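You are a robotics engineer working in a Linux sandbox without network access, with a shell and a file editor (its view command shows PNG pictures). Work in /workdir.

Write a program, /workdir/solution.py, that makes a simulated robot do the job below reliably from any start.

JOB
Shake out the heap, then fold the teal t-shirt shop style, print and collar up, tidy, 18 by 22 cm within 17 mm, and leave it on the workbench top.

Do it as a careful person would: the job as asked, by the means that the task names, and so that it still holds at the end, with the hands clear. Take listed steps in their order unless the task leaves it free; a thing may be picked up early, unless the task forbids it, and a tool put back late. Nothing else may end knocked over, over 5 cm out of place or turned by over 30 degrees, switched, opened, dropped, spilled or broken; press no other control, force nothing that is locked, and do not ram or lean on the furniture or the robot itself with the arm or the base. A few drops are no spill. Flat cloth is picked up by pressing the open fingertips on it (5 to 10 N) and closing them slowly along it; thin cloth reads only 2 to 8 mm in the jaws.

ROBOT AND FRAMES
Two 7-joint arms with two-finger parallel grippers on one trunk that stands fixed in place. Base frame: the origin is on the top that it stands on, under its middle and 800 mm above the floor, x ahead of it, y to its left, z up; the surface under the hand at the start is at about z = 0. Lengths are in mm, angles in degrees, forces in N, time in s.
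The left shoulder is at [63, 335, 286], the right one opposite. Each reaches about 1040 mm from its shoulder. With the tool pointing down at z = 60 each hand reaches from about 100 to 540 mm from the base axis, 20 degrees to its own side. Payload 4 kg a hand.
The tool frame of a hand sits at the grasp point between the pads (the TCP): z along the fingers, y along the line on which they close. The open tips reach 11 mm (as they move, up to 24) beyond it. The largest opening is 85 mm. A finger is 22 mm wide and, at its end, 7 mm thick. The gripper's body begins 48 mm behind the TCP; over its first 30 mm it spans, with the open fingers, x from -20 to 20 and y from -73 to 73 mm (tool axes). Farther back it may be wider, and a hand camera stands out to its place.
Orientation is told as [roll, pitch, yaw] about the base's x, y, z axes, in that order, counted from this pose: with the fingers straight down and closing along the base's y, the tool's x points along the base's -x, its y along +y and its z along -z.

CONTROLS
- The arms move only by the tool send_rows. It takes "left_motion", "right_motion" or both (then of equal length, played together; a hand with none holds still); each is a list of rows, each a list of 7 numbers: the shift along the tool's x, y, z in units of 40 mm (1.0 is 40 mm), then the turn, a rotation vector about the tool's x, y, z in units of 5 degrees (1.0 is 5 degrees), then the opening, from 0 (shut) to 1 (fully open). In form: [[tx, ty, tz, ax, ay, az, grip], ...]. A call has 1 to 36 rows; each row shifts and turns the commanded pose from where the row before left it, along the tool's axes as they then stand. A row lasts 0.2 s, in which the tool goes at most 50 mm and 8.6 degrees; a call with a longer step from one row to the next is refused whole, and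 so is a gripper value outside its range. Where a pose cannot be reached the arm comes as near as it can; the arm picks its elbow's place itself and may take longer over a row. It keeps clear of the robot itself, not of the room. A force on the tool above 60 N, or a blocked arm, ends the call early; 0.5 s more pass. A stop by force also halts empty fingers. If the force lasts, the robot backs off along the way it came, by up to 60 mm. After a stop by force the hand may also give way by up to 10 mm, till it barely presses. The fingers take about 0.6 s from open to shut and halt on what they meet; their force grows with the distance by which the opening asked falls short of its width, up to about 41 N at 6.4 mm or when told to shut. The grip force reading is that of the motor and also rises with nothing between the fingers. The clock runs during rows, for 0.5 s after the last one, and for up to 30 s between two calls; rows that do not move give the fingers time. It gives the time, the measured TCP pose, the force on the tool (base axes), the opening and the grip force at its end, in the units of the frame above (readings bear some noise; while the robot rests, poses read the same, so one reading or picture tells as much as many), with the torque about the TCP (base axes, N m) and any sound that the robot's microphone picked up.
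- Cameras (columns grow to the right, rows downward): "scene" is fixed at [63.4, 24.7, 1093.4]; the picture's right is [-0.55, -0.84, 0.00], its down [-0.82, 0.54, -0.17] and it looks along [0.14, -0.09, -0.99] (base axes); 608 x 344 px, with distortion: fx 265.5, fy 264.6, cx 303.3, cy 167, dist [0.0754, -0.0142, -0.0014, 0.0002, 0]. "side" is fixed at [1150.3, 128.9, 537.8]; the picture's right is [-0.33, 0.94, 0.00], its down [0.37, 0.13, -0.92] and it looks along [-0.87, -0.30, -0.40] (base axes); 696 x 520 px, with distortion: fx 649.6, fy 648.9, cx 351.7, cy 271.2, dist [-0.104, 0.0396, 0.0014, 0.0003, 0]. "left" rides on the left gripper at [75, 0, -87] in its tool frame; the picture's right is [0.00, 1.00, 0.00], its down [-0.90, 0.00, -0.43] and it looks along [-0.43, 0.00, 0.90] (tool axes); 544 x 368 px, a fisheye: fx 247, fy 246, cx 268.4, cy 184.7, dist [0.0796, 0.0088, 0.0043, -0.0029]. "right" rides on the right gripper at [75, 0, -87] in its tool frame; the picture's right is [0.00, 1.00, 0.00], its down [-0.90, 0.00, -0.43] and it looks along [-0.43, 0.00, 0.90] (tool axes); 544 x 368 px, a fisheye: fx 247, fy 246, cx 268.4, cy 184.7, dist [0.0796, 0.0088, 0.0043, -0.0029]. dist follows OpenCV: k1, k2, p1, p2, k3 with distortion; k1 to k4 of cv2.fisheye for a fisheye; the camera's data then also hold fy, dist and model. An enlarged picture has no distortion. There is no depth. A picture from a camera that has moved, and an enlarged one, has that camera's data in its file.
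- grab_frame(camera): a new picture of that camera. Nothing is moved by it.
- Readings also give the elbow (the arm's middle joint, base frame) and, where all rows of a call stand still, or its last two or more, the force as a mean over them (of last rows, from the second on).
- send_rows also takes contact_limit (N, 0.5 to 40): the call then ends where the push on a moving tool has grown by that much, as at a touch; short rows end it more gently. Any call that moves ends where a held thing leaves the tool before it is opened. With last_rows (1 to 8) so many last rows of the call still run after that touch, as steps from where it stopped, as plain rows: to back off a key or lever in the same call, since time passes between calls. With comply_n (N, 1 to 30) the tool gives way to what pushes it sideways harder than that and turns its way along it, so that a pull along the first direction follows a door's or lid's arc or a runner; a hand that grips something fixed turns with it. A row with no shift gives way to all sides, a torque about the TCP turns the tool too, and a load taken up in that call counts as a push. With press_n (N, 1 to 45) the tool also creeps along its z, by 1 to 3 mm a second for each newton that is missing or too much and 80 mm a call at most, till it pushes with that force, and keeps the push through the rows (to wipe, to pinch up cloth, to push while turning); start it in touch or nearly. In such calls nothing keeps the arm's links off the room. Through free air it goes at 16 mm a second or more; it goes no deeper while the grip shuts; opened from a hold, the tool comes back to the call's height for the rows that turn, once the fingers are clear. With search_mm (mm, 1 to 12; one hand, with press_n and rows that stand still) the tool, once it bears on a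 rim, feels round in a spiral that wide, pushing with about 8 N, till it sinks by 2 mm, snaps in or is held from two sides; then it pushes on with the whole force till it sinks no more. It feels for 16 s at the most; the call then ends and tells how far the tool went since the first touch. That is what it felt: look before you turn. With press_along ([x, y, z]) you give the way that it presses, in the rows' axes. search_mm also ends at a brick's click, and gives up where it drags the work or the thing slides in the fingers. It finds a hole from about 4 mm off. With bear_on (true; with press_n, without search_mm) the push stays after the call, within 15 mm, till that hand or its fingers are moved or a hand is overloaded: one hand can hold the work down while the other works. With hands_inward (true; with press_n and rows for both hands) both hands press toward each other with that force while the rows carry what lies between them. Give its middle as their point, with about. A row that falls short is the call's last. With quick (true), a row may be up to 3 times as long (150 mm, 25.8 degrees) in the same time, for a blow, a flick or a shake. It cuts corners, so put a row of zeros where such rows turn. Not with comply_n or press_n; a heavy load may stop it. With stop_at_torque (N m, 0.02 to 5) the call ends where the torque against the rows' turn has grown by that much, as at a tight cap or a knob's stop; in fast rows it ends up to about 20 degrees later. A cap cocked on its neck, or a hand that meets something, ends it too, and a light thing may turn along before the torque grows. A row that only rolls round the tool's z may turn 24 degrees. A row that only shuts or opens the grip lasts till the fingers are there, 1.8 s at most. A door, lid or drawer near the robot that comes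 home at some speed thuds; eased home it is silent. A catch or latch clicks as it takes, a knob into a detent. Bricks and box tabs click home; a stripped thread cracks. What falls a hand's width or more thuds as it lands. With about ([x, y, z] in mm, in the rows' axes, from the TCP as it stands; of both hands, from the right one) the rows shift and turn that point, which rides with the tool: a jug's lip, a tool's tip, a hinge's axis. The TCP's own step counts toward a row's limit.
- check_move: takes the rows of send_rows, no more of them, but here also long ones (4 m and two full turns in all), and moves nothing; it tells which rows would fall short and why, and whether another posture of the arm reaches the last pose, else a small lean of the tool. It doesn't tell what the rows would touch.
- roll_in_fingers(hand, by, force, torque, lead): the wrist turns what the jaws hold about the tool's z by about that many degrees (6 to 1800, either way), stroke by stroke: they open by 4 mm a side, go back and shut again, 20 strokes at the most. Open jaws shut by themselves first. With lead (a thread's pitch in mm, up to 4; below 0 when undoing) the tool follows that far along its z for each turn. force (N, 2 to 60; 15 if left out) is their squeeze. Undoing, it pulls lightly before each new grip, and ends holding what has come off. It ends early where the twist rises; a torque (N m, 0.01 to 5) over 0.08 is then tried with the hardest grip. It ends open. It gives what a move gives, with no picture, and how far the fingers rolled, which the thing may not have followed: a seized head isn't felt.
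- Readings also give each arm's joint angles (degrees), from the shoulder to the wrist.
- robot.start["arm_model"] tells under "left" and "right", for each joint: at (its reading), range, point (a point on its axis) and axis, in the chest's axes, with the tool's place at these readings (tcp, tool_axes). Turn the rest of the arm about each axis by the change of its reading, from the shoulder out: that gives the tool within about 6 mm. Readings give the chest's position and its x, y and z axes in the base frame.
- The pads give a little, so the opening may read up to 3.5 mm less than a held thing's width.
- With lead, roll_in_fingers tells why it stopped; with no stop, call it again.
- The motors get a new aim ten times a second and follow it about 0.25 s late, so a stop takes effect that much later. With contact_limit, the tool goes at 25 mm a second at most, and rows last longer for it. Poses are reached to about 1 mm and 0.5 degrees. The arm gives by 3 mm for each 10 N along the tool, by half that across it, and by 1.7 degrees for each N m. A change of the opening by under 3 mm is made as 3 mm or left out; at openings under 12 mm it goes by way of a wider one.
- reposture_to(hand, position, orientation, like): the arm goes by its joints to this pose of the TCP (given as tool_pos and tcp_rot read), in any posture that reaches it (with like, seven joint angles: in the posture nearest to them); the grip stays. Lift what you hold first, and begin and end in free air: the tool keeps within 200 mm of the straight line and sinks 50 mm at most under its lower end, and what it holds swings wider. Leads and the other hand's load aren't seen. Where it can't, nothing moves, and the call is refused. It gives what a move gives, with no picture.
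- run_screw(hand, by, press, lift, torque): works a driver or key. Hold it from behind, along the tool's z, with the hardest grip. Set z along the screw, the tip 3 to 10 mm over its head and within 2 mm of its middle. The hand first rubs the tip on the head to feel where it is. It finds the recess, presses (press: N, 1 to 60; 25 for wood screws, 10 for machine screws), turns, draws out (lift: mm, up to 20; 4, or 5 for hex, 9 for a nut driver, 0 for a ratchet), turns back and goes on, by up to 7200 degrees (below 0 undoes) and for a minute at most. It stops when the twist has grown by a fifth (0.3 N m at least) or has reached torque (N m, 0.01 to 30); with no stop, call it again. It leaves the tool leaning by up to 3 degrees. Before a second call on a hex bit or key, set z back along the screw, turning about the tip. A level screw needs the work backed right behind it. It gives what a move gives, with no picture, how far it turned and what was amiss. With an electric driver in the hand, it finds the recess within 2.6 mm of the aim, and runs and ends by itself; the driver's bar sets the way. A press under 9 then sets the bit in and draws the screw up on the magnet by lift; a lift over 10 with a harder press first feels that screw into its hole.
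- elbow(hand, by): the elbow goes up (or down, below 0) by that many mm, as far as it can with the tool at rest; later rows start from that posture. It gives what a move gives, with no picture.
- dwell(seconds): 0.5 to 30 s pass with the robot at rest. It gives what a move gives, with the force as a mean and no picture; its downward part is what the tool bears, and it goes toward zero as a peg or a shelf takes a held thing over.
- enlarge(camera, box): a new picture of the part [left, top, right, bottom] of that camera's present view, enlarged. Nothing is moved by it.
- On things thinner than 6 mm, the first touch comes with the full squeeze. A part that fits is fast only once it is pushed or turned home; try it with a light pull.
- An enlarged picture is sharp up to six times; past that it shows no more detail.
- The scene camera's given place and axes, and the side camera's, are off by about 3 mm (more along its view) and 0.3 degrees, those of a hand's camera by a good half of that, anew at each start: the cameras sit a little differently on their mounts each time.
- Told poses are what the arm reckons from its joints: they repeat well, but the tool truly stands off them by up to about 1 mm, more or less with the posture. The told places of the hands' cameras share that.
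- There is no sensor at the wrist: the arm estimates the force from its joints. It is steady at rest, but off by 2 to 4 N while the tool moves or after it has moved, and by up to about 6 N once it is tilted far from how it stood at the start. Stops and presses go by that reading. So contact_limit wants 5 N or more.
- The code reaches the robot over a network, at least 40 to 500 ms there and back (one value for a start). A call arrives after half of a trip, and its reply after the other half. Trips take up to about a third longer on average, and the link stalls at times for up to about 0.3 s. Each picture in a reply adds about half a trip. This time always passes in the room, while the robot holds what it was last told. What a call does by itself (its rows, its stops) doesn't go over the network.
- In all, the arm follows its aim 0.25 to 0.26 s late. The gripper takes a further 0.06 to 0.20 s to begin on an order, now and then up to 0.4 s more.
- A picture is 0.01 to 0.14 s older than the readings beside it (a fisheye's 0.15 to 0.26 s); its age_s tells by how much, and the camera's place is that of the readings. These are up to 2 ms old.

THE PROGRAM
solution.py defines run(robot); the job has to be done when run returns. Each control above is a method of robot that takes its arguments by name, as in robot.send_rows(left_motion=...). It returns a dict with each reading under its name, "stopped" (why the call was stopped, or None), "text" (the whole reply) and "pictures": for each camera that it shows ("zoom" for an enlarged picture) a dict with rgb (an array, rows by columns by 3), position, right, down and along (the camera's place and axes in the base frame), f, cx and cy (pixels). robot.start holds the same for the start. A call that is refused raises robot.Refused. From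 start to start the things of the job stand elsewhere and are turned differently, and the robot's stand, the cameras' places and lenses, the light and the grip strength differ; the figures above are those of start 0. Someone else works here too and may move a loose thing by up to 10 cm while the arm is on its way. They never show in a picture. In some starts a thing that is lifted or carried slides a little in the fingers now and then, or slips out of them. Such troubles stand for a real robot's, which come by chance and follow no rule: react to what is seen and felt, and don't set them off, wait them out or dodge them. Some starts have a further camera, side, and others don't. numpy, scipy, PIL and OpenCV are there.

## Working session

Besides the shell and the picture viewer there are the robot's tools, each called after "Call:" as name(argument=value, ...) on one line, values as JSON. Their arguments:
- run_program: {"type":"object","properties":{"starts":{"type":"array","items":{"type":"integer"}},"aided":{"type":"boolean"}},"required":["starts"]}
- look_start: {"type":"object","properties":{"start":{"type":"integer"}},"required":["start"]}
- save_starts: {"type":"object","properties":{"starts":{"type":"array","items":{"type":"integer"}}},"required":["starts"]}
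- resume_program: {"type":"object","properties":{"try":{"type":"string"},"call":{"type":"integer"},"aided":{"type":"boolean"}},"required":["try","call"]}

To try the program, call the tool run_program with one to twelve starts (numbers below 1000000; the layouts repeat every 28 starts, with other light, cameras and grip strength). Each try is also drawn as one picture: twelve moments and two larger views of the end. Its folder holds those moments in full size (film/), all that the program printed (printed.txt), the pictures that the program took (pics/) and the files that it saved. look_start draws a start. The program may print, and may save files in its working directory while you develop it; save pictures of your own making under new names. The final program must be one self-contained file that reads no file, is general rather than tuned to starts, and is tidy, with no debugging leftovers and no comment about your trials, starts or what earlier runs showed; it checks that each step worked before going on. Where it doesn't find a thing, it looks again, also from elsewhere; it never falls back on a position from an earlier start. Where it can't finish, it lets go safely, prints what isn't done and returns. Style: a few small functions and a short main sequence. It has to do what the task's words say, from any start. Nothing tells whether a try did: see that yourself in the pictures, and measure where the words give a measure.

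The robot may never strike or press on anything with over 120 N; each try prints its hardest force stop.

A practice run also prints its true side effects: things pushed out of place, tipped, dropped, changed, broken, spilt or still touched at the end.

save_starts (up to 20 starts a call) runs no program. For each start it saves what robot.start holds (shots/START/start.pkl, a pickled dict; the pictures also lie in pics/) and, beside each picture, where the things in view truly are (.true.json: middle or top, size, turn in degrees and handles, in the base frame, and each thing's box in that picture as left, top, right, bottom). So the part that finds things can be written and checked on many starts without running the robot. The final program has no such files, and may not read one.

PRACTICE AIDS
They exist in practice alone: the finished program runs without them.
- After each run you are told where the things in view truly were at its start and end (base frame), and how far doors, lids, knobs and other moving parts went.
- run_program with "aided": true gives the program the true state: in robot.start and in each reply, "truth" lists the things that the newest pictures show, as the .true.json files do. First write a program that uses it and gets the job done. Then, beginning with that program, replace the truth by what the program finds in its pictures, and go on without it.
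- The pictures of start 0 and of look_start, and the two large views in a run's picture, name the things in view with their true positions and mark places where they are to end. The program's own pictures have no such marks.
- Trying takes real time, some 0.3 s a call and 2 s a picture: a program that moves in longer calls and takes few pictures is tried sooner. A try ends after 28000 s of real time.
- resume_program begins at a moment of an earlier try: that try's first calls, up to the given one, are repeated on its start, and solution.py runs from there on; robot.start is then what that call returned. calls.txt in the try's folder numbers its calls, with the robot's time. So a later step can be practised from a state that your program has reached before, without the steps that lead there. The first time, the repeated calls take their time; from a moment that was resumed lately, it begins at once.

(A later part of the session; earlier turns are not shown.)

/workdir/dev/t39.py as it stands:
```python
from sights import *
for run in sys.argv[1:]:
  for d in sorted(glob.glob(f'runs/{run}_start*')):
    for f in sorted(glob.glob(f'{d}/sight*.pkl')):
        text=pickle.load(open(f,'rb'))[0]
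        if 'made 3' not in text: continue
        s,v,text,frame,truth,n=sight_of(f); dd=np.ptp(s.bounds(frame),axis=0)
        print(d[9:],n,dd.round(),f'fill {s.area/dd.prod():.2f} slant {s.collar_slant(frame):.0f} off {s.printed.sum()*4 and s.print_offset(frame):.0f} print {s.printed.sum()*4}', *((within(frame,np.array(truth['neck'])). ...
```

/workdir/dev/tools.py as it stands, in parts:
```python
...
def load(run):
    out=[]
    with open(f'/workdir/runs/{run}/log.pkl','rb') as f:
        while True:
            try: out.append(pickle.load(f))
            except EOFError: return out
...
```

```bash
cd /workdir && cat dev/lg.sh; python3 dev/t39.py 016; sh dev/lg.sh 016 65 81 64 101 | cut -c1-230
```

```text
#!/bin/sh
# compact log: lg.sh RUN STARTS...
r=$1; shift
for s in "$@"; do echo == $s; grep 'NOTE\|REFUSED\|STOP=\|leant' runs/${r}_start$s/log.txt | grep -v ' grip \|option\|sleeve hand\|as much as was asked\| body \| end$' | sed 's/NOTE //; s/ folding -//; s/  */ /g; s/\. / /g; s/\.\]/]/g' | cut -c1-150 | uniq; done
start101 162 [185. 218.] fill 0.87 slant 1 off 2 print 6660 [  -2. -196.] 2.0 top 45.0  True
start56 110 [182. 220.] fill 0.91 slant 2 off 8 print 6360 [  -6. -195.] 2.0 top 41.0 False
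start56 261 [180. 223.] fill 0.92 slant 7 off 5 print 6968 [   0. -200.] 2.0 top 39.0  True
start58 114 [183. 209.] fill 0.86 slant 3 off 2 print 5852 [  -6. -189.] 9.0 top 38.0 False
start58 125 [183. 209.] fill 0.87 slant 1 off 0 print 6024 [  -8. -188.] 9.0 top 38.0 False
start58 136 [183. 208.] fill 0.87 slant 1 off 0 print 6008 [  -7. -187.] 9.0 top 38.0 False
start58 147 [183. 207.] fill 0.87 slant 1 off 1 print 6016 [  -8. -187.] 9.0 top 38.0 False
start62 250 [184. 202.] fill 0.71 slant 2 off 12 print 208 [  -2. -189.] 4.0 top 44.0 False
start64 180 [182. 224.] fill 0.92 slant 1 off 9 print 7308 [ -14. -203.] 2.0 top 38.0  True
start65 151 [188. 227.] fill 0.88 slant 5 off 8 print 8184 [  -3. -207.] 2.0 top 37.0  True
start67 110 [184. 225.] fill 0.92 slant 3 off 16 print 6792 [   8. -206.] 2.0 top 37.0 False
start67 281 [178. 225.] fill 0.93 slant 3 off 1 print 7248 [  -8. -206.] 2.0 top 36.0  True
start77 149 [184. 205.] fill 0.91 slant 11 off 0 print 7552 [ -13. -168.] 36.0 top 52.0 False
start81 129 [185. 211.] fill 0.87 slant 7 off 11 print 6948 [   0. -196.] 5.0 top 45.0  True
start82 134 [180. 211.] fill 0.93 slant 1 off 3 print 7332 [   7. -190.] 4.0 top 42.0 False
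start82 172 [187. 237.] fill 0.84 slant 22 off 15 print 5524 [  11. -212.] 6.0 top 42.0 False
start82 218 [188. 232.] fill 0.84 slant 20 off 19 print 5528 [  -1. -207.] 10.0 top 46.0 False
== 65
#12 t=31.3 area 27240 share 0.19 print 0 []
#29 t=105.1 area 49388 share 0.35 print 80 ['tip']
#29 t=105.1 chosen [ 80 432 128] costs [749, 819]
#47 t=159.2 area 93104 share 0.59 print 6564 ['ends']
#47 t=159.2 chosen [ 80 432 128] costs [759, 819]
#65 t=229.6 area 95448 share 0.60 print 0 ['cuffs']
#65 t=229.6 chosen [ 257 -220 -165] costs [1233]
#86 t=295.0 fold cost 601 own 24 via [[[-123, -385], [-123, -385], [-50, -385]], [[-171, -114], [-171, -114], [-16, -114]]]
#86 t=295.0 area 132944 share 0.72 print 0 ready
#86 t=295.0 fold cost 601 own 24 via [[[-123, -385], [-123, -385], [-50, -385]], [[-171, -114], [-171, -114], [-16, -114]]]
#106 t=359.7 rect [288 433] made 1 bounds [[-89.0, -421.0], [200.0, 11.0]] fill 0.82 print 0 frame [ 252 -225 194] tidy True
#106 t=359.7 fold cost 503 own 31 via [[[-59, -378], [-71, -378], [-154, -378]], [[-59, -80], [-71, -80], [-154, -80]]]
#120 t=393.5 rect [324 426] made 1 bounds [[-95.0, -418.0], [230.0, 9.0]] fill 0.76 print 0 frame [ 328 -204 195] tidy True
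#120 t=393.5 fold cost 163 own 53 via [[[120, -392], [120, -392], [45, -392]], [[180, -117], [180, -117], [10, -117]]]
#136 t=434.9 rect [184 425] made 2 bounds [[-92.0, -412.0], [92.0, 13.0]] fill 0.92 print 0 frame [ 326 -199 194] tidy True
#136 t=434.9 fold cost 57 own 57 via [[[-67, -33], [-67, -33], [-67, -414]], [[68, -31], [68, -31], [68, -416]]]
#151 t=486.9 rect [188 227] made 3 bounds [[-94.0, -214.0], [94.0, 13.0]] fill 0.88 print 8184 frame [262 44 192] tidy True
== 81
#12 t=29.5 area 27404 share 0.18 print 0 []
#29 t=106.7 area 55820 share 0.33 print 4856 ['tip']
#29 t=106.7 chosen [ 80 432 128] costs [741, 836]
#47 t=168.0 area 98320 share 0.52 print 0 ['ends']
#47 t=168.0 chosen [ 264 -218 -165] costs [1244]
#68 t=232.9 fold cost 689 own 49 via [[[-113, -395], [-113, -395], [-60, -395]], [[-171, -108], [-171, -108], [-16, -108]]]
#68 t=232.9 area 130540 share 0.77 print 12 ready
#68 t=232.9 fold cost 689 own 49 via [[[-113, -395], [-113, -395], [-60, -395]], [[-171, -108], [-171, -108], [-16, -108]]]
#82 t=294.7 rect [290 424] made 1 bounds [[-92.0, -415.0], [197.0, 9.0]] fill 0.82 print 28 frame [ 270 -220 195] tidy True
#82 t=294.7 fold cost 520 own 29 via [[[-59, -378], [-69, -378], [-139, -378]], [[-59, -80], [-69, -80], [-139, -80]]]
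#96 t=328.7 rect [313 422] made 1 bounds [[-105.0, -414.0], [207.0, 8.0]] fill 0.79 print 0 frame [ 351 -204 201] tidy True
#96 t=328.7 fold cost 474 own 381 via [[[128, -394], [128, -394], [8, -394]], [[181, -106], [181, -106], [9, -106]]]
#113 t=370.8 rect [175 420] made 2 bounds [[-87.0, -407.0], [87.0, 13.0]] fill 0.92 print 0 frame [ 344 -198 198] tidy True
#113 t=370.8 fold cost 49 own 49 via [[[-67, -35], [-67, -35], [-67, -412]], [[59, -32], [59, -32], [59, -415]]]
#129 t=427.0 rect [185 211] made 3 bounds [[-93.0, -198.0], [93.0, 13.0]] fill 0.87 print 6948 frame [268 46 200] tidy True
== 64
#11 t=31.3 area 28864 share 0.19 print 96 []
#27 t=93.9 area 54676 share 0.31 print 1468 ['tip']
#27 t=93.9 chosen [ 80 432 128] costs [794, 871]
#45 t=155.3 area 85696 share 0.58 print 6076 ['ends']
#45 t=155.3 chosen [ 80 432 128] costs [773, 845]
#53 send_rows t=196.4 real=984 left_motion=10 right_motion=10 contact_limit=5 STOP=stopped in row 10 (right hand): the held thing left the tool; the c
#63 t=217.2 area 45964 share 0.32 print 4 ['cuffs']
#79 t=280.1 area 49960 share 0.31 print 4776 ['tip']
#79 t=280.1 chosen [ 80 432 128] costs [717, 797]
#98 t=354.7 area 97704 share 0.60 print 0 ['ends']
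#98 t=354.7 chosen [ 272 -216 -165] costs [1209]
#118 t=420.2 fold cost 884 own 147 via [[[-128, -384], [-128, -384], [-45, -384]], [[-171, -118], [-171, -118], [-16, -118]]]
#118 t=420.2 area 137980 share 0.81 print 0 ready
#118 t=420.2 fold cost 884 own 147 via [[[-128, -384], [-128, -384], [-45, -384]], [[-171, -118], [-171, -118], [-16, -118]]]
#133 t=486.8 rect [289 436] made 1 bounds [[-83.0, -421.0], [206.0, 14.0]] fill 0.80 print 0 frame [ 286 -211 197] tidy True
#133 t=486.8 fold cost 579 own 304 via [[[130, -397], [130, -397], [75, -397]], [[175, -116], [175, -116], [19, -116]]]
#150 t=534.6 rect [189 436] made 2 bounds [[-95.0, -423.0], [95.0, 13.0]] fill 0.89 print 0 frame [ 279 -216 198] tidy True
#150 t=534.6 fold cost 45 own 83 via [[[61, -45], [61, -45], [61, -402]], [[-70, -29], [-70, -29], [-70, -418]]]
 the left forearm leant on something, up to 14 N
REFUSED reposture_to left [342 204 451] it found no way there; nothing moved
#165 t=577.4 rect [190 424] made 2 bounds [[-95.0, -411.0], [95.0, 13.0]] fill 0.90 print 0 frame [ 278 -206 198] tidy True
#165 t=577.4 fold cost 371 own 67 via [[[-64, -27], [-64, -27], [-64, -420]], [[65, -45], [65, -45], [65, -402]]]
#180 t=631.6 rect [182 224] made 3 bounds [[-91.0, -211.0], [91.0, 13.0]] fill 0.92 print 7308 frame [205 29 201] tidy True
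== 101
#11 t=36.4 area 28232 share 0.19 print 12 []
#27 t=113.2 area 50556 share 0.29 print 1428 ['tip']
#27 t=113.2 chosen [ 56 456 135] costs [1704, 1744]
#45 t=179.1 area 89840 share 0.47 print 4664 ['ends']
#45 t=179.1 chosen [ 56 432 135] costs [1570, 1629]
#64 t=250.2 area 95680 share 0.58 print 0 ['cuffs']
#64 t=250.2 chosen [ 248 -192 -158] costs [2527]
#91 t=326.9 fold cost 1163 own 92 via [[[-118, -390], [-118, -390], [-55, -390]], [[-170, -119], [-170, -119], [-17, -119]]]
#91 t=326.9 area 129464 share 0.70 print 0 ready
#91 t=326.9 fold cost 1163 own 92 via [[[-118, -390], [-118, -390], [-55, -390]], [[-170, -119], [-170, -119], [-17, -119]]]
#112 t=408.7 rect [275 437] made 1 bounds [[-80.0, -426.0], [195.0, 11.0]] fill 0.81 print 0 frame [ 243 -189 199] tidy True
#112 t=408.7 fold cost 946 own 53 via [[[-51, -378], [-63, -378], [-146, -378]], [[-51, -80], [-63, -80], [-146, -80]]]
#126 t=447.5 rect [342 434] made 1 bounds [[-92.0, -422.0], [250.0, 12.0]] fill 0.72 print 0 frame [ 319 -165 203] tidy True
#126 t=447.5 fold cost 575 own 237 via [[[123, -389], [123, -389], [42, -389]], [[204, -115], [204, -115], [-12, -115]]]
#145 t=497.6 rect [182 436] made 2 bounds [[-91.0, -423.0], [91.0, 13.0]] fill 0.92 print 0 frame [ 314 -165 202] tidy True
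#145 t=497.6 fold cost 141 own 139 via [[[-67, -33], [-67, -33], [-67, -414]], [[70, -33], [70, -33], [70, -414]]]
#162 t=557.7 rect [185 218] made 3 bounds [[-92.0, -205.0], [92.0, 13.0]] fill 0.87 print 6660 frame [219 61 199] tidy True
```

```bash
cd /workdir && sh dev/lg.sh 016 77 62 73 82 58 | cut -c1-200
```

```text
== 77
#12 t=31.4 area 26396 share 0.19 print 0 []
#29 t=104.4 area 53784 share 0.31 print 1900 ['tip']
#29 t=104.4 chosen [ 80 432 128] costs [765, 871]
#47 t=163.7 area 90156 share 0.51 print 5000 ['ends']
#47 t=163.7 chosen [ 80 432 128] costs [757, 852]
#65 t=240.6 area 96148 share 0.59 print 0 ['cuffs']
#65 t=240.6 chosen [ 264 -218 -165] costs [1269]
#87 t=313.9 fold cost 634 own 20 via [[[-126, -383], [-126, -383], [-47, -383]], [[-158, -104], [-158, -104], [-29, -104]]]
#87 t=313.9 area 131136 share 0.75 print 0 ready
#87 t=313.9 fold cost 634 own 20 via [[[-126, -383], [-126, -383], [-47, -383]], [[-158, -104], [-158, -104], [-29, -104]]]
#102 t=360.7 rect [278 432] made 1 bounds [[-82.0, -421.0], [197.0, 11.0]] fill 0.83 print 0 frame [ 273 -215 195] tidy True
#102 t=360.7 fold cost 537 own 17 via [[[-53, -378], [-61, -378], [-118, -378]], [[-53, -80], [-61, -80], [-118, -80]]]
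#116 t=397.3 rect [324 428] made 1 bounds [[-84.0, -420.0], [240.0, 8.0]] fill 0.74 print 0 frame [ 326 -199 195] tidy True
#116 t=397.3 fold cost 236 own 95 via [[[129, -396], [129, -396], [56, -396]], [[174, -119], [174, -119], [35, -119]]]
#133 t=442.3 rect [182 428] made 2 bounds [[-91.0, -415.0], [91.0, 13.0]] fill 0.94 print 0 frame [ 312 -197 194] tidy True
#133 t=442.3 fold cost 52 own 52 via [[[-73, -32], [-73, -32], [-73, -415]], [[70, -35], [70, -35], [70, -412]]]
#149 t=500.2 rect [184 205] made 3 bounds [[-92.0, -192.0], [92.0, 13.0]] fill 0.91 print 7552 frame [252 44 195] tidy False
#149 t=500.2 fold cost 57 own 57 via [[[-64, -162], [-64, -162], [-64, 221]], [[67, -155], [67, -155], [67, 214]]]
#164 t=557.7 rect [198 418] made 2 bounds [[-99.0, -405.0], [99.0, 13.0]] fill 0.87 print 0 frame [ 329 -201 195] tidy False
#164 t=557.7 area 72416 share 0.33 print 0 []
#179 t=623.6 area 47124 share 0.29 print 1280 ['tip']
#179 t=623.6 chosen [ 80 432 128] costs [764, 849, 2613]
#198 t=692.2 area 104904 share 0.61 print 0 ['ends']
#198 t=692.2 chosen [320 624 -52] costs [2161, 2210]
#218 t=755.0 area 109592 share 0.63 print 0 ['cuffs']
== 62
#11 t=31.8 area 28648 share 0.19 print 64 []
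#27 t=100.0 area 47928 share 0.24 print 0 ['tip']
#27 t=100.0 chosen [ 80 432 128] costs [753, 852]
#45 t=158.8 area 70232 share 0.45 print 4568 ['ends']
#62 t=216.6 area 54844 share 0.31 print 1860 ['tip']
#62 t=216.6 chosen [ 80 432 128] costs [782, 869]
#81 t=278.8 area 105660 share 0.61 print 820 ['ends']
#81 t=278.8 chosen [320 648 -52] costs [1787, 1848]
#100 t=347.3 area 120268 share 0.62 print 0 ['cuffs']
#117 t=418.1 area 55688 share 0.28 print 0 ['tip']
#117 t=418.1 chosen [ 80 432 128] costs [770, 874]
#135 t=478.3 area 94708 share 0.58 print 3280 ['ends']
#135 t=478.3 chosen [ 80 432 128] costs [781, 867]
#153 t=539.0 area 93968 share 0.55 print 0 ['cuffs']
#153 t=539.0 chosen [ 264 -218 -165] costs [1320]
#175 t=609.0 fold cost 791 own 75 via [[[-118, -388], [-118, -388], [-55, -388]], [[-160, -114], [-160, -114], [-27, -114]]]
#175 t=609.0 area 131580 share 0.77 print 0 ready
#175 t=609.0 fold cost 791 own 75 via [[[-118, -388], [-118, -388], [-55, -388]], [[-160, -114], [-160, -114], [-27, -114]]]
#189 t=668.7 rect [286 426] made 1 bounds [[-85.0, -417.0], [200.0, 9.0]] fill 0.82 print 0 frame [ 263 -219 194] tidy True
#189 t=668.7 fold cost 704 own 105 via [[[-56, -378], [-64, -378], [-121, -378]], [[-56, -80], [-64, -80], [-121, -80]]]
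#203 t=704.8 rect [308 425] made 1 bounds [[-101.0, -417.0], [207.0, 8.0]] fill 0.79 print 0 frame [ 322 -209 199] tidy True
#203 t=704.8 fold cost 1009 own 178 via [[[-67, -378], [-73, -378], [-117, -378]], [[-67, -80], [-73, -80], [-117, -80]]]
#217 t=739.5 rect [308 426] made 1 bounds [[-101.0, -418.0], [206.0, 7.0]] fill 0.80 print 0 frame [ 356 -197 198] tidy True
#217 t=739.5 fold cost 465 own 275 via [[[127, -391], [127, -391], [17, -391]], [[180, -109], [180, -109], [12, -109]]]
#233 t=780.9 rect [180 428] made 2 bounds [[-90.0, -415.0], [90.0, 13.0]] fill 0.91 print 0 frame [ 357 -193 197] tidy True
#233 t=780.9 fold cost 181 own 177 via [[[-65, -36], [-65, -36], [-65, -411]], [[65, -27], [65, -27], [65, -420]]]
#250 t=842.1 rect [184 202] made 3 bounds [[-92.0, -189.0], [92.0, 13.0]] fill 0.71 print 208 frame [292 36 196] tidy False
== 73
#11 t=37.6 area 27768 share 0.19 print 0 []
#27 t=105.2 area 41844 share 0.27 print 6552 ['tip']
#27 t=105.2 chosen [ 56 456 135] costs [1646, 1710]
#45 t=181.3 area 95724 share 0.53 print 16 ['ends']
#62 t=248.7 area 46712 share 0.30 print 0 ['tip']
#62 t=248.7 chosen [ 80 432 128] costs [1551, 1610]
#81 t=314.4 area 73012 share 0.41 print 4 ['ends']
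#98 t=380.0 area 57068 share 0.28 print 0 ['tip']
#98 t=380.0 chosen [ 56 456 128] costs [1615, 1685]
#116 t=443.8 area 88672 share 0.55 print 6200 ['ends']
#116 t=443.8 chosen [ 56 456 128] costs [1636, 1711]
#134 t=510.4 area 96460 share 0.51 print 0 ['cuffs']
#152 t=587.9 area 60724 share 0.33 print 0 ['tip']
#152 t=587.9 chosen [ 56 456 128] costs [1611, 1665]
#170 t=655.5 area 77980 share 0.46 print 448 ['ends']
#188 t=722.5 area 49496 share 0.30 print 224 ['tip']
== 82
#12 t=17.9 area 26832 share 0.19 print 12 []
#27 t=80.6 area 52856 share 0.32 print 0 ['tip']
#27 t=80.6 chosen [464 -96 -52] costs [391, 429, 118, 154]
#47 t=137.8 area 95312 share 0.58 print 5908 ['ends']
#47 t=137.8 chosen [440 -48 -45] costs [155, 180]
#67 t=204.6 area 97796 share 0.58 print 0 ['cuffs']
#67 t=204.6 chosen [ 446 -306 -135] costs [477]
#86 t=266.2 fold cost 117 own 31 via [[[-125, -399], [-220, -399], [-128, -399]], [[-161, -91], [-256, -91], [-106, -91]]]
#86 t=266.2 area 134976 share 0.79 print 0 ready
#86 t=266.2 fold cost 117 own 31 via [[[-125, -399], [-220, -399], [-128, -399]], [[-161, -91], [-256, -91], [-106, -91]]]
#100 t=319.2 rect [328 438] made 1 bounds [[-95.0, -423.0], [233.0, 15.0]] fill 0.75 print 0 frame [ 512 -240 226] tidy True
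#100 t=319.2 fold cost 66 own 23 via [[[124, -397], [124, -397], [34, -397]], [[207, -110], [207, -110], [-9, -110]]]
#114 t=367.8 rect [176 435] made 2 bounds [[-88.0, -422.0], [88.0, 13.0]] fill 0.93 print 0 frame [ 507 -244 224] tidy True
#114 t=367.8 fold cost 38 own 39 via [[[-62, -26], [-62, -26], [-62, -421]], [[62, -33], [62, -33], [62, -414]]]
#134 t=439.4 rect [180 211] made 3 bounds [[-90.0, -198.0], [90.0, 13.0]] fill 0.93 print 7332 frame [336 -67 223] tidy False
#134 t=439.4 fold cost 40 own 40 via [[[-57, -164], [-57, -164], [-57, 223]], [[70, -163], [70, -163], [70, 222]]]
#152 t=493.5 rect [182 423] made 2 bounds [[-91.0, -410.0], [91.0, 13.0]] fill 0.87 print 0 frame [ 513 -259 221] tidy True
#152 t=493.5 fold cost 47 own 48 via [[[-57, -36], [-57, -36], [-57, -411]], [[54, -24], [54, -24], [54, -423]]]
#172 t=556.8 rect [187 237] made 3 bounds [[-94.0, -224.0], [94.0, 13.0]] fill 0.84 print 5524 frame [349 -76 222] tidy False
#172 t=556.8 fold cost 46 own 46 via [[[-52, -181], [-52, -181], [-52, 240]], [[63, -174], [63, -174], [63, 233]]]
#192 t=613.4 rect [185 417] made 2 bounds [[-93.0, -404.0], [93.0, 13.0]] fill 0.85 print 0 frame [ 516 -290 217] tidy True
#192 t=613.4 fold cost 102 own 101 via [[[57, -48], [57, -48], [57, -399]], [[-60, -26], [-60, -26], [-60, -421]]]
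#203 t=639.6 rect [183 419] made 2 bounds [[-92.0, -406.0], [92.0, 13.0]] fill 0.87 print 0 frame [ 520 -293 218] tidy True
#203 t=639.6 fold cost 557 own 230 via [[[57, -44], [57, -44], [57, -403]], [[-58, -29], [-58, -29], [-58, -418]]]
#218 t=680.8 rect [188 232] made 3 bounds [[-94.0, -219.0], [94.0, 13.0]] fill 0.84 print 5528 frame [380 -96 222] tidy False
#218 t=680.8 area 36684 share 0.22 print 5528 []
#233 t=737.6 area 47544 share 0.26 print 3780 ['tip']
== 58
#12 t=22.6 area 27776 share 0.19 print 0 []
#31 t=95.5 area 41408 share 0.31 print 0 ['tip']
#31 t=95.5 chosen [224 312 45] costs [95, 110, 428, 479]
#51 t=149.7 area 97640 share 0.55 print 0 ['ends']
#51 t=149.7 chosen [193 4 150] costs [147]
#70 t=204.8 fold cost 70 own 17 via [[[129, -400], [129, -400], [44, -400]], [[155, -93], [155, -93], [32, -93]]]
#70 t=204.8 area 133320 share 0.78 print 0 ready
#70 t=204.8 fold cost 70 own 17 via [[[129, -400], [129, -400], [44, -400]], [[155, -93], [155, -93], [32, -93]]]
#85 t=259.0 rect [290 431] made 1 bounds [[-187.0, -419.0], [103.0, 12.0]] fill 0.85 print 0 frame [197 9 150] tidy True
#85 t=259.0 fold cost 36 own 0 via [[[-127, -393], [-127, -393], [-39, -393]], [[-161, -110], [-161, -110], [2, -110]]]
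#99 t=305.4 rect [172 437] made 2 bounds [[-86.0, -424.0], [86.0, 13.0]] fill 0.94 print 0 frame [182 19 148] tidy True
#99 t=305.4 fold cost 36 own 40 via [[[-65, -23], [-65, -23], [-65, -424]], [[69, -36], [69, -36], [69, -411]]]
#114 t=349.5 rect [183 209] made 3 bounds [[-91.0, -196.0], [91.0, 13.0]] fill 0.86 print 5852 frame [319 223 148] tidy False
#114 t=349.5 fold cost 2878 own 867 via [[[-66, -162], [-66, -162], [-66, 221]], [[66, -161], [66, -161], [66, 220]]]
#125 t=379.2 rect [183 209] made 3 bounds [[-92.0, -196.0], [92.0, 13.0]] fill 0.87 print 6024 frame [320 224 149] tidy False
#125 t=379.2 fold cost 3358 own 893 via [[[-65, -163], [-65, -163], [-65, 222]], [[67, -161], [67, -161], [67, 220]]]
#136 t=412.3 rect [183 208] made 3 bounds [[-91.0, -195.0], [91.0, 13.0]] fill 0.87 print 6008 frame [320 225 149] tidy False
#136 t=412.3 fold cost 3756 own 902 via [[[-67, -161], [-67, -161], [-67, 220]], [[65, -161], [65, -161], [65, 220]]]
#147 t=443.9 rect [183 207] made 3 bounds [[-92.0, -194.0], [92.0, 13.0]] fill 0.87 print 6016 frame [320 225 149] tidy False
#147 t=443.9 fold cost 4040 own 890 via [[[-65, -162], [-65, -162], [-65, 221]], [[64, -160], [64, -160], [64, 219]]]
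REFUSED reposture_to right [369 396 171] it found no way there; nothing moved
#167 t=499.0 rect [201 404] made 2 bounds [[-101.0, -391.0], [101.0, 13.0]] fill 0.81 print 0 frame [183 2 147] tidy False
#167 t=499.0 area 65568 share 0.31 print 0 []
#184 t=557.8 area 39444 share 0.29 print 1512 ['tip']
#184 t=557.8 chosen [200 288 45] costs [94, 126, 377, 369]
#204 t=615.8 area 69488 share 0.35 print 28 ['ends']
#220 t=676.0 area 64564 share 0.34 print 0 ['tip']
#220 t=676.0 chosen [224 312 45] costs [98, 110, 356, 413]
#240 t=731.1 area 99472 share 0.59 print 1644 ['ends']
```

```bash
cd /workdir && cat dev/close.py dev/sights.py dev/log.py dev/build.sh dev/x9.py dev/x11.py; sed -n 93,135p dev/plan.py | head -5; sed -n 38,80p dev/plan.py
```

```text
from sights import *
# args: cols half run:index[:camidx] ... shirt-frame aligned raw view from one hand camera
cols,half=int(sys.argv[1]),float(sys.argv[2]); ims=[]
for a in sys.argv[3:]:
    run,i,*rest=a.split(':'); f=sorted(glob.glob(f'runs/{run}/sight*.pkl'))[int(i)]
    s,v,text,frame,truth,n=sight_of(f); cy=float(rest[0]) if rest else -200; asp=float(rest[1]) if len(rest)>1 else 1
    x,y=np.meshgrid(np.arange(-half,half,1.),np.arange(cy+half*asp,cy-half*asp,-1.)); P=at(place(frame,np.stack([x,y],-1).reshape(-1,2)).reshape(x.shape+(2,)),4)
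    im=np.zeros(x.shape+(3,),np.uint8); order=sorted(v.pictures,key=lambda pc:(pc[0].get('model')=='fisheye',cv2.remap(pc[1],project(pc[0],P).astype('f4'),None,0).sum()))
    for p,c in order:
        m=project(p,P).astype('f4'); k=cv2.remap(c,m,None,0)>0; im[k]=cv2.remap(p['rgb'],m,None,cv2.INTER_CUBIC)[k]
    im=np.clip(im[...,::-1]*(125/np.median(im[...,1][is_teal(im)])),0,255).astype(np.uint8).copy()
    for q in along(OUTLINE,14): cv2.circle(im,(int(q[0]+half),int(cy+half*asp-q[1])),1,(0,0,255),-1)
    for k,q in enumerate(truth['own_corners'] if truth else []):
        w=within(frame,np.array(q)[None])[0]; c=(int(w[0]+half),int(cy+half*asp-w[1])); cv2.circle(im,c,4,(255,0,255),-1); cv2.putText(im,f'{k}:{q[2]:.0f}',(c[0]+5,c[1]),0,0.5,(255,0,255),1)
    cv2.putText(im,f"{run[9:]} #{n}",(4,22),0,0.7,(0,255,255),2); ims.append(im)
montage(ims,'v/a.png',cols,min(1700//cols,int(2*half)))
from tools import *
exec(''.join(open(f'dev/{n}.py').read() for n in ('motion','vision','shirt')))
def sight_of(f):
    text,pictures,mid,frame,truth,n=pickle.load(open(f,'rb')); v=View([],None); v.pictures=pictures
    return Sight(v,mid),v,text,frame,truth,n
def draw(f,half=330,overlay=True):
    s,v,text,frame,truth,n=sight_of(f)
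    g=Grid(s.middle,2*half,2*half/400); acc=np.zeros((g.count,g.count,3)); w=np.zeros((g.count,g.count,1))
    for (rgb,clear,_),(p,_) in zip(v.layers(g,4),v.pictures):
        k=clear[...,None]*(1 if p.get('model')=='fisheye' else .01); acc+=k*rgb; w+=k
    im=(acc/(w+1e-9)).astype(np.uint8)[...,::-1].copy()
    if overlay and frame is not None and not text.startswith('rect'):
        pts=along(OUTLINE,12); m=np.abs(s.depth_at(place(frame,pts)))<8
        for q,k in zip(g.cells(place(frame,pts)),m): cv2.circle(im,tuple(q.astype(int)),1,(0,255,0) if k else (0,0,255),-1)
    if truth:
        for k,q in enumerate(truth['own_corners']): cv2.circle(im,tuple(g.cells(np.array(q)).astype(int)),5 if q[2]<7 else 8,((255,0,0),(255,160,0),(255,0,255),(0,120,255))[k],2)
    im=np.ascontiguousarray(np.rot90(im[::-1]))
    words=text.split()
    t=(f"{words[3]} f{words[7]}" if words[0]=='area' else text[5:17])+(f" o{truth.get('lies_open')} z{truth['top_z']:.0f}" if truth else '')
    cv2.putText(im,f"{f.split('start')[1].split('/')[0]} #{n} {t}",(4,22),0,0.7,(0,255,255),2)
    return im
if __name__=='__main__':
    cols=int(sys.argv[1]); ims=[]
    for run in sys.argv[2:]:
        run,_,sel=run.partition(':'); fs=sorted(glob.glob(f'runs/{run}/sight*.pkl'))
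        if sel: fs=eval(f'fs[{sel}]')
        row=[draw(f) for f in fs]; ims+=row+[np.zeros_like(row[0])]*(-len(row)%cols)
    montage(ims,'v/a.png',cols,1700//cols)


import pickle, time
LOG = None
class Logged:
    def __init__(s, robot):
        s.r = robot; s.start = robot.start; s.Refused = robot.Refused; s.t0 = time.time(); s.n = 0; s.k = 0; s.truth = None; s.t = 0
        s.f = open('log.pkl', 'wb'); pickle.dump(('start', {}, dict(robot.start)), s.f); s.txt = open('log.txt', 'w')
    def say(s, *a): print(*a, file=s.txt, flush=True)
    def __getattr__(s, name):
        def call(**kw):
            try:
                r = getattr(s.r, name)(**kw)
            except s.Refused as e:
                s.say('REFUSED', name, kw.get('hand'), np.round(kw.get('position', 0)), e); raise
            s.n += 1; s.t = r.get('time_s') or s.t
            pickle.dump((name, kw, dict(r)), s.f); s.f.flush()
            line = f"#{s.n} {name} t={r.get('time_s')} real={time.time()-s.t0:.0f} " + ' '.join(f'{k}={len(v) if "motion" in k else np.round(v).astype(int).tolist() if isinstance(v, list) else v}' for k, v in kw.items() if k != 'orientation')
            if r.get('stopped'): line += f" STOP={r['stopped'][:100]}"
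            for h in ('left', 'right'):
                if h + '_tool_pos' in r and (h + '_motion' in kw or kw.get('hand') == h):
                    line += f"\n     {h[0]} p={r[h+'_tool_pos']} r={[round(x) for x in r[h+'_tcp_rot']]} F={r[h+'_force']} w={r[h+'_gripper_width']} g={r[h+'_grip_force']} q={[round(x) for x in r[h+'_joint angles']]}"
            extra = [l for l in r.get('text', '').split('\n') if not l.startswith(('left_', 'right_', 'chest', 'time_s', 'stopped in')) and 'joints allow' not in l]
            if extra and name not in ('grab_frame', 'enlarge'): line += '\n     ' + ' | '.join(extra)[:300]
            for t in r.get('truth', []):
                if 'shirt' in t['name']: s.truth = t
            s.say(line)
            return r
        return call
def note(text, sight=None, frame=None):
    if LOG is None: return
    LOG.say(f'NOTE #{LOG.n} t={LOG.t}', text)
    if sight is not None:
        LOG.k += 1
        if LOG.truth:
            t = LOG.truth; c = np.array(t['corners'])[:, :2]
            LOG.say(f"TRUTH open={t.get('lies_open')} top={t['top_z']} size={norm(c - np.roll(c, 1, 0)).round()[:2]}", {k: v for k, v in t.items() if k not in ('name', 'box', 'corners', 'lies_open', 'top_z')})
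        pickle.dump((text, sight.view.pictures, sight.grid.origin + 510, frame, LOG.truth, LOG.n), open(f'sight{LOG.k:02d}.pkl', 'wb'))
def snap(worker, hand, rad=90):
    p = LOG.start['pictures'].get('side') or SIDE_CAM.setdefault('p', None) or SIDE_CAM.__setitem__('p', LOG.grab_frame(camera='side')['pictures']['side']) or SIDE_CAM['p']
    P = worker.arms.now(hand)[:3] - UP * (rad - 90); (u, v), r = project(p, P), p['f'] * rad / ((P - p['position']) @ p['along']); H, W = p['rgb'].shape[:2]
    if r < u < W - r and r < v < H - r:
        LOG.enlarge(camera='side', box=[float(x) for x in (max(0, u - 1.3 * r), v - r, min(W, u + 1.3 * r), v + r)])
SIDE_CAM = {}
def instrument(robot):
    global LOG
    LOG = Logged(robot)
    init = Sight.__init__
    def keep(s, view, middle): init(s, view, middle); s.view = view
    Sight.__init__ = keep
    def logged(cls, name):
        f = getattr(cls, name)
        def g(*a, **k):
            t = time.process_time(); r = f(*a, **k); LOG.say('PLAN', name, str(r).replace('\n', ' ')[:60], f'{time.process_time() - t:.1f}s'); return r
        setattr(cls, name, g)
    np.set_printoptions(precision=0, suppress=True)
    for n in ('strip', 'fold_places'): logged(Planner, n)
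    if 'variant' in globals(): variant(robot)
    return LOG
IDS = {0: (549, -244), 1: (169, -573), 2: (123, -67), 3: (582, -325), 4: (496, -242), 5: (586, -296), 6: (77, 850), 7: (511, -254), 8: (39, 843), 9: (47, 808), 10: (481, -174), 11: (519, -224), 12: (614, -310), 13: (580, -326), 14: (164, -96), 15: (419, -230), 16: (368, 545), 17: (46, 836), 18: (528, -258), 19: (513, -303), 20: (586, -309), 21: (52, 805), 22: (488, -166), 23: (423, -245), 24: (408, -227), 25: (64, 812), 26: (531, -237), 27: (441, -222)}
def start_id(robot):
    c = [t for t in robot.start['truth'] if 'shirt' in t['name']][0]['centre'][:2]
    return min(IDS, key=lambda s: norm(np.subtract(IDS[s], c)))
#!/bin/sh
cd /workdir/dev
if [ "$1" = final ]; then cat motion.py vision.py shirt.py paths.py plan.py act.py main.py | grep -v '^ *note(\|instrument(robot)' > ../solution.py
else cat motion.py vision.py shirt.py paths.py plan.py act.py main.py log.py $1 > ../solution.py; fi
def variant(robot):
    global TIME_LIMIT
    TIME_LIMIT = 800
def variant(robot):
    global TIME_LIMIT, is_tidy
    TIME_LIMIT = 700
    redo = [start_id(robot) in (0, 11, 2, 6)]
    plain = is_tidy
    def is_tidy(sight, frame, made):
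        if made == 3 and redo[0]:
            redo.append(0)
            if len(redo) == 3: redo[0] = None
            return False
        return plain(sight, frame, made)
            twist, knuckles = np.maximum(low - p[..., 3], p[..., 3] - high), 65 * toward(p[..., 3] + 90)
            free = np.minimum(*(self.bench.read("free", tips[..., :2] + side * knuckles) for side in (1, -1)))
            cost += 0.15 * over(twist + 60) + np.where(tips[..., 2] == 0, 8, 2) * over(twist)
            cost += np.where(tips[..., 2] < 40, 4 * over(25 - free) + 0.5 * over(50 - free), 0)
            cost += sum(3 * over(90 - apart(links[..., :2, :], post)) for post in (MAST, *self.foot.values()))
    """

    def __init__(self, arms, bench):
        self.arms, self.bench, self.sites = arms, bench, None
        self.foot = {h: np.array([at(shoulder, 0), shoulder]) for h, shoulder in arms.shoulder.items()}
        radius, height, lean = np.meshgrid(np.arange(5, 1500, 10), np.arange(0, 640, 20), np.arange(-35, 71, 5),
                                           indexing="ij")
        shoulder, ahead = arms.shoulder["left"], np.array([1.0, 0.0])
        strain = arm_links(shoulder, at(shoulder[:2] + radius[..., None] * ahead, height), lean[..., None] * ahead)[1]
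        self.table = (3 * strain + lean_cost(np.abs(lean), height)).min(-1)

    def extent(self, hand, tips):
        """How far out the arm reaches, seen from above: near its base the wrist lies beyond the fingers."""
        offset = (tips - self.arms.shoulder[hand])[..., :2]
        return self.arms.shoulder[hand][:2] + unit(offset) * np.maximum(norm(offset), 275)[..., None]

    def tight(self, hand, tips):
        """The cost of places for the fingers: near things on the bench, the robot's feet or the bench's rim."""
        room, free, inland = (self.bench.read(name, tips) for name in ("room", "free", "inland"))
        low = (3 * over(48 - np.where(tips[..., 2] <= 10, room, free)) + 0.7 * over(80 - free) + 0.2 * over(60 - inland)
               + keep_off(norm(tips[..., :2]), 115))
        share = np.clip((140 - tips[..., 2]) / 80, 0, 1)
        return (share * low + (1 - share) * 4 * over(40 - inland) + 20 * over(-inland) * (tips[..., 2] == 0)
                + keep_off(norm((tips - self.arms.shoulder[hand])[..., :2]), 150)
                + 8 * over(np.abs(self.arms.bearing(hand, tips)) - 135))

    def effort(self, hand, tips):
        """The rough cost of places for one hand."""
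        shoulder, extent = self.arms.shoulder[hand], self.extent(hand, tips)
        radius = np.minimum(norm((tips - shoulder)[..., :2]), 1490)
        mast, base = (gap(post, shoulder, extent) for post in (POST, self.arms.shoulder[other(hand)]))
        return (self.table[(radius / 10).astype(int), np.rint(tips[..., 2] / 20).astype(int)] + self.tight(hand, tips)
                + keep_off(mast, 110) + keep_off(base, 135) + 4 * over(-50 - self.bench.read("aloft", extent)))

    def crowding(self, left, right):
        """The rough cost of the arms' nearness to each other."""
        a, b = (self.arms.shoulder[h][:2] for h in HANDS)
        left, right = self.extent("left", left), self.extent("right", right)

        def parted(p, q, start, end):
            return ((p - start) * across(end - start)).sum(-1) * ((q - start) * across(end - start)).sum(-1) < 0

        distance = np.minimum(gap(left, b, right), gap(right, a, left))
```

```bash
cd /workdir && rm -f v/a.png; for s in 65 81 64 101 77 62 82 58 56 67; do echo -n "$s: "; ls runs/016_start$s/sight*.pkl | wc -l; done; python3 - <<'E'
import glob,pickle
for s in (65,81,64,101,77,62,82,58,56,67):
    for i,f in enumerate(sorted(glob.glob(f'runs/016_start{s}/sight*.pkl'))):
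        t=pickle.load(open(f,'rb'))[0]
        if 'made 3' in t: print(s,i,t[:20])
E
```

```text
65: 9
81: 8
64: 11
101: 9
77: 14
62: 15
82: 15
58: 16
56: 17
67: 18
65 8 rect [188. 227.] mad
81 7 rect [185. 211.] mad
64 10 rect [182. 224.] mad
101 8 rect [185. 218.] mad
77 8 rect [184. 205.] mad
62 14 rect [184. 202.] mad
82 7 rect [180. 211.] mad
82 9 rect [187. 237.] mad
82 12 rect [188. 232.] mad
58 6 rect [183. 209.] mad
58 7 rect [183. 209.] mad
58 8 rect [183. 208.] mad
58 9 rect [183. 207.] mad
56 6 rect [182. 220.] mad
56 16 rect [180. 223.] mad
67 6 rect [184. 225.] mad
67 17 rect [178. 225.] mad
```

```bash
cd /workdir && rm -f v/a.png; python3 dev/close.py 4 170 016_start65:8:-100 016_start81:7:-100 016_start64:10:-100 016_start101:8:-100 016_start77:8:-100 016_start62:14:-100 016_start82:7:-100 016_start58:6:-100 016_start56:6:-100 016_start56:16:-100 016_start67:6:-100 016_start67:17:-100
```

```text
(no output)
```

View /workdir/v/a.png

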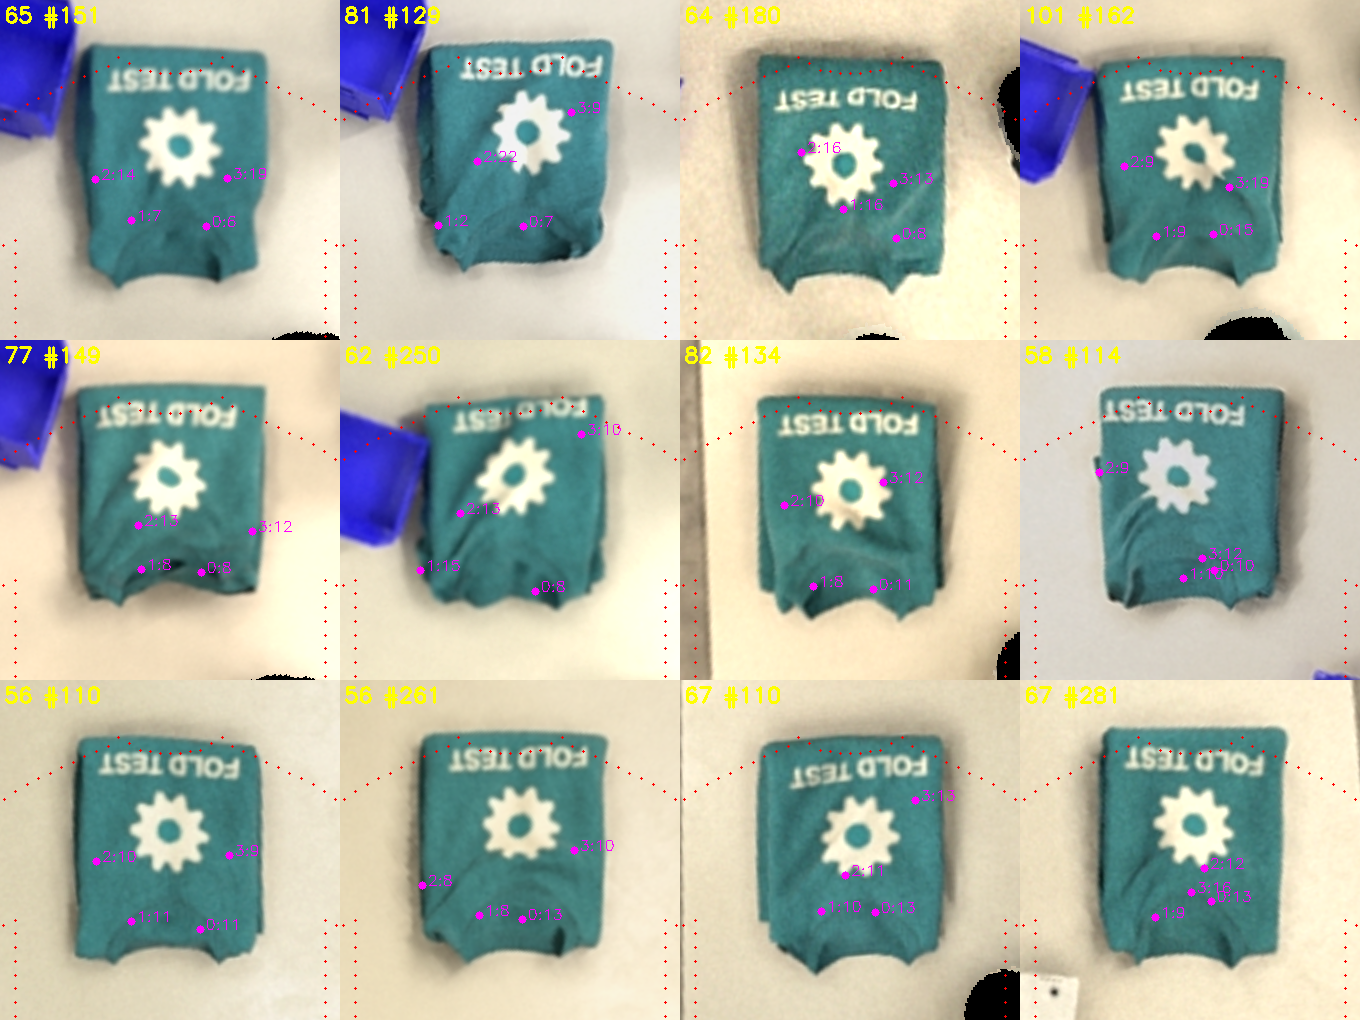

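```bash
cd /workdir && python3 dev/t39.py 014; python3 dev/t39.py 015; for s in 73 62 77 101; do echo == $s; grep 'option\| body \|area' runs/016_start$s/log.txt | sed 's/NOTE //; s/  */ /g' | cut -c1-120 | head -60; done
```

```text
start13 118 [191. 226.] fill 0.92 slant 0 off 10 print 6168 [  15. -212.] 2.0 top 34.0  24.]
start15 111 [175. 215.] fill 0.94 slant 3 off 5 print 7192 [  -7. -197.] 2.0 top 35.0 224.]
start16 132 [190. 214.] fill 0.92 slant 3 off 21 print 5248 [ -10. -200.] 3.0 top 50.0 184.]
start18 132 [187. 219.] fill 0.90 slant 2 off 7 print 6760 [   1. -195.] 2.0 top 35.0 229.]
start19 111 [188. 218.] fill 0.88 slant 5 off 8 print 5872 [ -26. -198.] 4.0 top 36.0  21.]
start2 116 [174. 296.] fill 0.85 slant 2 off 0 print 0 [ 47. -68.] 42.0 top 93.0 185.]
start20 127 [181. 227.] fill 0.93 slant 1 off 9 print 7228 [  -6. -214.] 2.0 top 38.0  24.]
start22 128 [182. 225.] fill 0.92 slant 0 off 17 print 6880 [   8. -204.] 2.0 top 36.0  34.]
start4 131 [188. 221.] fill 0.90 slant 2 off 17 print 6760 [   3. -205.] 2.0 top 37.0 231.]
start6 117 [193. 226.] fill 0.92 slant 4 off 16 print 7320 [   2. -208.] 2.0 top 36.0 194.]
start8 135 [192. 210.] fill 0.89 slant 19 off 4 print 6652 [  -7. -181.] 28.0 top 46.0 192.]
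start10 112 [167. 221.] fill 0.93 slant 8 off 5 print 7404 [  18. -198.] 2.0 top 37.0  True
start21 300 [195. 207.] fill 0.83 slant 15 off 13 print 6816 [ -23. -190.] 5.0 top 45.0 False
start25 303 [191. 216.] fill 0.92 slant 5 off 4 print 5116 [   2. -199.] 2.0 top 41.0  True
start28 222 [183. 228.] fill 0.92 slant 3 off 10 print 6528 [   5. -210.] 2.0 top 36.0  True
start31 111 [182. 214.] fill 0.92 slant 6 off 10 print 7644 [  -2. -200.] 2.0 top 44.0 False
start31 244 [190. 223.] fill 0.88 slant 3 off 2 print 7652 [  -1. -205.] 2.0 top 38.0  True
start34 126 [193. 225.] fill 0.89 slant 1 off 9 print 6476 [  -9. -209.] 2.0 top 39.0  True
start35 332 [183. 226.] fill 0.91 slant 4 off 1 print 7260 [   7. -205.] 2.0 top 37.0 False
start36 113 [181. 209.] fill 0.89 slant 11 off 2 print 5848 [ -11. -189.] 20.0 top 58.0  True
start42 113 [188. 220.] fill 0.92 slant 10 off 1 print 6900 [   3. -197.] 2.0 top 40.0 False
start44 132 [177. 221.] fill 0.95 slant 3 off 8 print 6140 [   0. -203.] 2.0 top 42.0  True
start9 134 [186. 219.] fill 0.90 slant 7 off 2 print 6472 [ -23. -200.] 3.0 top 38.0  True
== 73
#11 t=37.6 body 0.05 low [-244. -186.] high [-6. -9.]
#11 t=37.6 area 27768 share 0.19 print 0 folding - []
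#27 t=105.2 body 0.20 low [-342. -206.] high [74. 10.]
#27 t=105.2 area 41844 share 0.27 print 6552 folding - ['tip']
#45 t=181.3 body 0.72 low [-241. -419.] high [ 225. -124.]
#45 t=181.3 area 95724 share 0.53 print 16 folding - ['ends']
#45 t=181.3 option 1 reach 109 lay 174 folding 2312 goal [ 224. -192. -165.]
#45 t=181.3 option -1 reach 2530 lay 661 folding 5257 goal [104. 24. 150.]
#62 t=248.7 body 0.20 low [-233. -183.] high [159. 30.]
#62 t=248.7 area 46712 share 0.30 print 0 folding - ['tip']
#81 t=314.4 body 0.40 low [ -53. -454.] high [247. -5.]
#81 t=314.4 area 73012 share 0.41 print 4 folding - ['ends']
#98 t=380.0 body 0.21 low [-244. -277.] high [173. 106.]
#98 t=380.0 area 57068 share 0.28 print 0 folding - ['tip']
#116 t=443.8 body 0.48 low [-245. -396.] high [231. 14.]
#116 t=443.8 area 88672 share 0.55 print 6200 folding - ['ends']
#134 t=510.4 body 0.70 low [-235. -419.] high [ 242. -123.]
#134 t=510.4 area 96460 share 0.51 print 0 folding - ['cuffs']
#134 t=510.4 option 1 reach 23 lay 173 folding 2349 goal [ 224. -192. -165.]
#134 t=510.4 option -1 reach 1854 lay 493 folding 5432 goal [152. 0. 150.]
#152 t=587.9 body 0.24 low [-220. -180.] high [237. 12.]
#152 t=587.9 area 60724 share 0.33 print 0 folding - ['tip']
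#170 t=655.5 body 0.39 low [-194. -376.] high [236. 10.]
#170 t=655.5 area 77980 share 0.46 print 448 folding - ['ends']
#188 t=722.5 body 0.24 low [-203. -162.] high [248. 14.]
#188 t=722.5 area 49496 share 0.30 print 224 folding - ['tip']
== 62
#11 t=31.8 body 0.06 low [-242. -187.] high [-3. -8.]
#11 t=31.8 area 28648 share 0.19 print 64 folding - []
#27 t=100.0 body 0.24 low [-218. -143.] high [222. 27.]
#27 t=100.0 area 47928 share 0.24 print 0 folding - ['tip']
#45 t=158.8 body 0.38 low [-244. -380.] high [158. 10.]
#45 t=158.8 area 70232 share 0.45 print 4568 folding - ['ends']
#62 t=216.6 body 0.24 low [-242. -290.] high [146. 27.]
#62 t=216.6 area 54844 share 0.31 print 1860 folding - ['tip']
#81 t=278.8 body 0.72 low [-230. -423.] high [249. -91.]
#81 t=278.8 area 105660 share 0.61 print 820 folding - ['ends']
#100 t=347.3 body 0.72 low [-255. -421.] high [228. -39.]
#100 t=347.3 area 120268 share 0.62 print 0 folding - ['cuffs']
#100 t=347.3 option 1 reach 844 lay 416 folding 1207 goal [ 272. -216. -165.]
#100 t=347.3 option -1 reach 56 lay 339 folding 2888 goal [176. 0. 158.]
#117 t=418.1 body 0.22 low [-243. -279.] high [191. 66.]
#117 t=418.1 area 55688 share 0.28 print 0 folding - ['tip']
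#135 t=478.3 body 0.49 low [-247. -406.] high [227. 11.]
#135 t=478.3 area 94708 share 0.58 print 3280 folding - ['ends']
#153 t=539.0 body 0.72 low [-228. -423.] high [ 245. -122.]
#153 t=539.0 area 93968 share 0.55 print 0 folding - ['cuffs']
#153 t=539.0 option 1 reach 23 lay 170 folding 1127 goal [ 264. -218. -165.]
#153 t=539.0 option -1 reach 1331 lay 353 folding 2901 goal [176. 0. 158.]
#175 t=609.0 body 0.96 low [-190. -419.] high [200. 9.]
#175 t=609.0 area 131580 share 0.77 print 0 folding - ready
== 77
#12 t=31.4 body 0.04 low [-247. -184.] high [-13. -13.]
#12 t=31.4 area 26396 share 0.19 print 0 folding - []
#29 t=104.4 body 0.41 low [ -16. -429.] high [187. 20.]
#29 t=104.4 area 53784 share 0.31 print 1900 folding - ['tip']
#47 t=163.7 body 0.38 low [-246. -419.] high [220. 12.]
#47 t=163.7 area 90156 share 0.51 print 5000 folding - ['ends']
#65 t=240.6 body 0.72 low [-231. -423.] high [ 252. -122.]
#65 t=240.6 area 96148 share 0.59 print 0 folding - ['cuffs']
#65 t=240.6 option 1 reach 23 lay 163 folding 1083 goal [ 264. -218. -165.]
#65 t=240.6 option -1 reach 1323 lay 508 folding 2389 goal [ 344. 168. -165.]
#87 t=313.9 body 0.96 low [-189. -420.] high [194. 9.]
#87 t=313.9 area 131136 share 0.75 print 0 folding - ready
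#164 t=557.7 body 0.44 low [-175. -421.] high [27. -4.]
#164 t=557.7 area 72416 share 0.33 print 0 folding - []
#179 t=623.6 body 0.39 low [-159. -418.] high [34. 29.]
#179 t=623.6 area 47124 share 0.29 print 1280 folding - ['tip']
#198 t=692.2 body 0.54 low [-243. -421.] high [241. 8.]
#198 t=692.2 area 104904 share 0.61 print 0 folding - ['ends']
#218 t=755.0 body 0.70 low [-262. -427.] high [229. -86.]
#218 t=755.0 area 109592 share 0.63 print 0 folding - ['cuffs']
== 101
#11 t=36.4 body 0.05 low [-244. -187.] high [-4. -9.]
#11 t=36.4 area 28232 share 0.19 print 12 folding - []
#27 t=113.2 body 0.47 low [ -80. -410.] high [159. 8.]
#27 t=113.2 area 50556 share 0.29 print 1428 folding - ['tip']
#45 t=179.1 body 0.35 low [-245. -418.] high [210. 11.]
#45 t=179.1 area 89840 share 0.47 print 4664 folding - ['ends']
#64 t=250.2 body 0.72 low [-232. -422.] high [ 248. -121.]
#64 t=250.2 area 95680 share 0.58 print 0 folding - ['cuffs']
#64 t=250.2 option 1 reach 23 lay 354 folding 2150 goal [ 248. -192. -158.]
#64 t=250.2 option -1 reach 1358 lay 1676 folding 3604 goal [ 320. -144. -158.]
#91 t=326.9 body 0.85 low [-202. -418.] high [200. 13.]
#91 t=326.9 area 129464 share 0.70 print 0 folding - ready
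```

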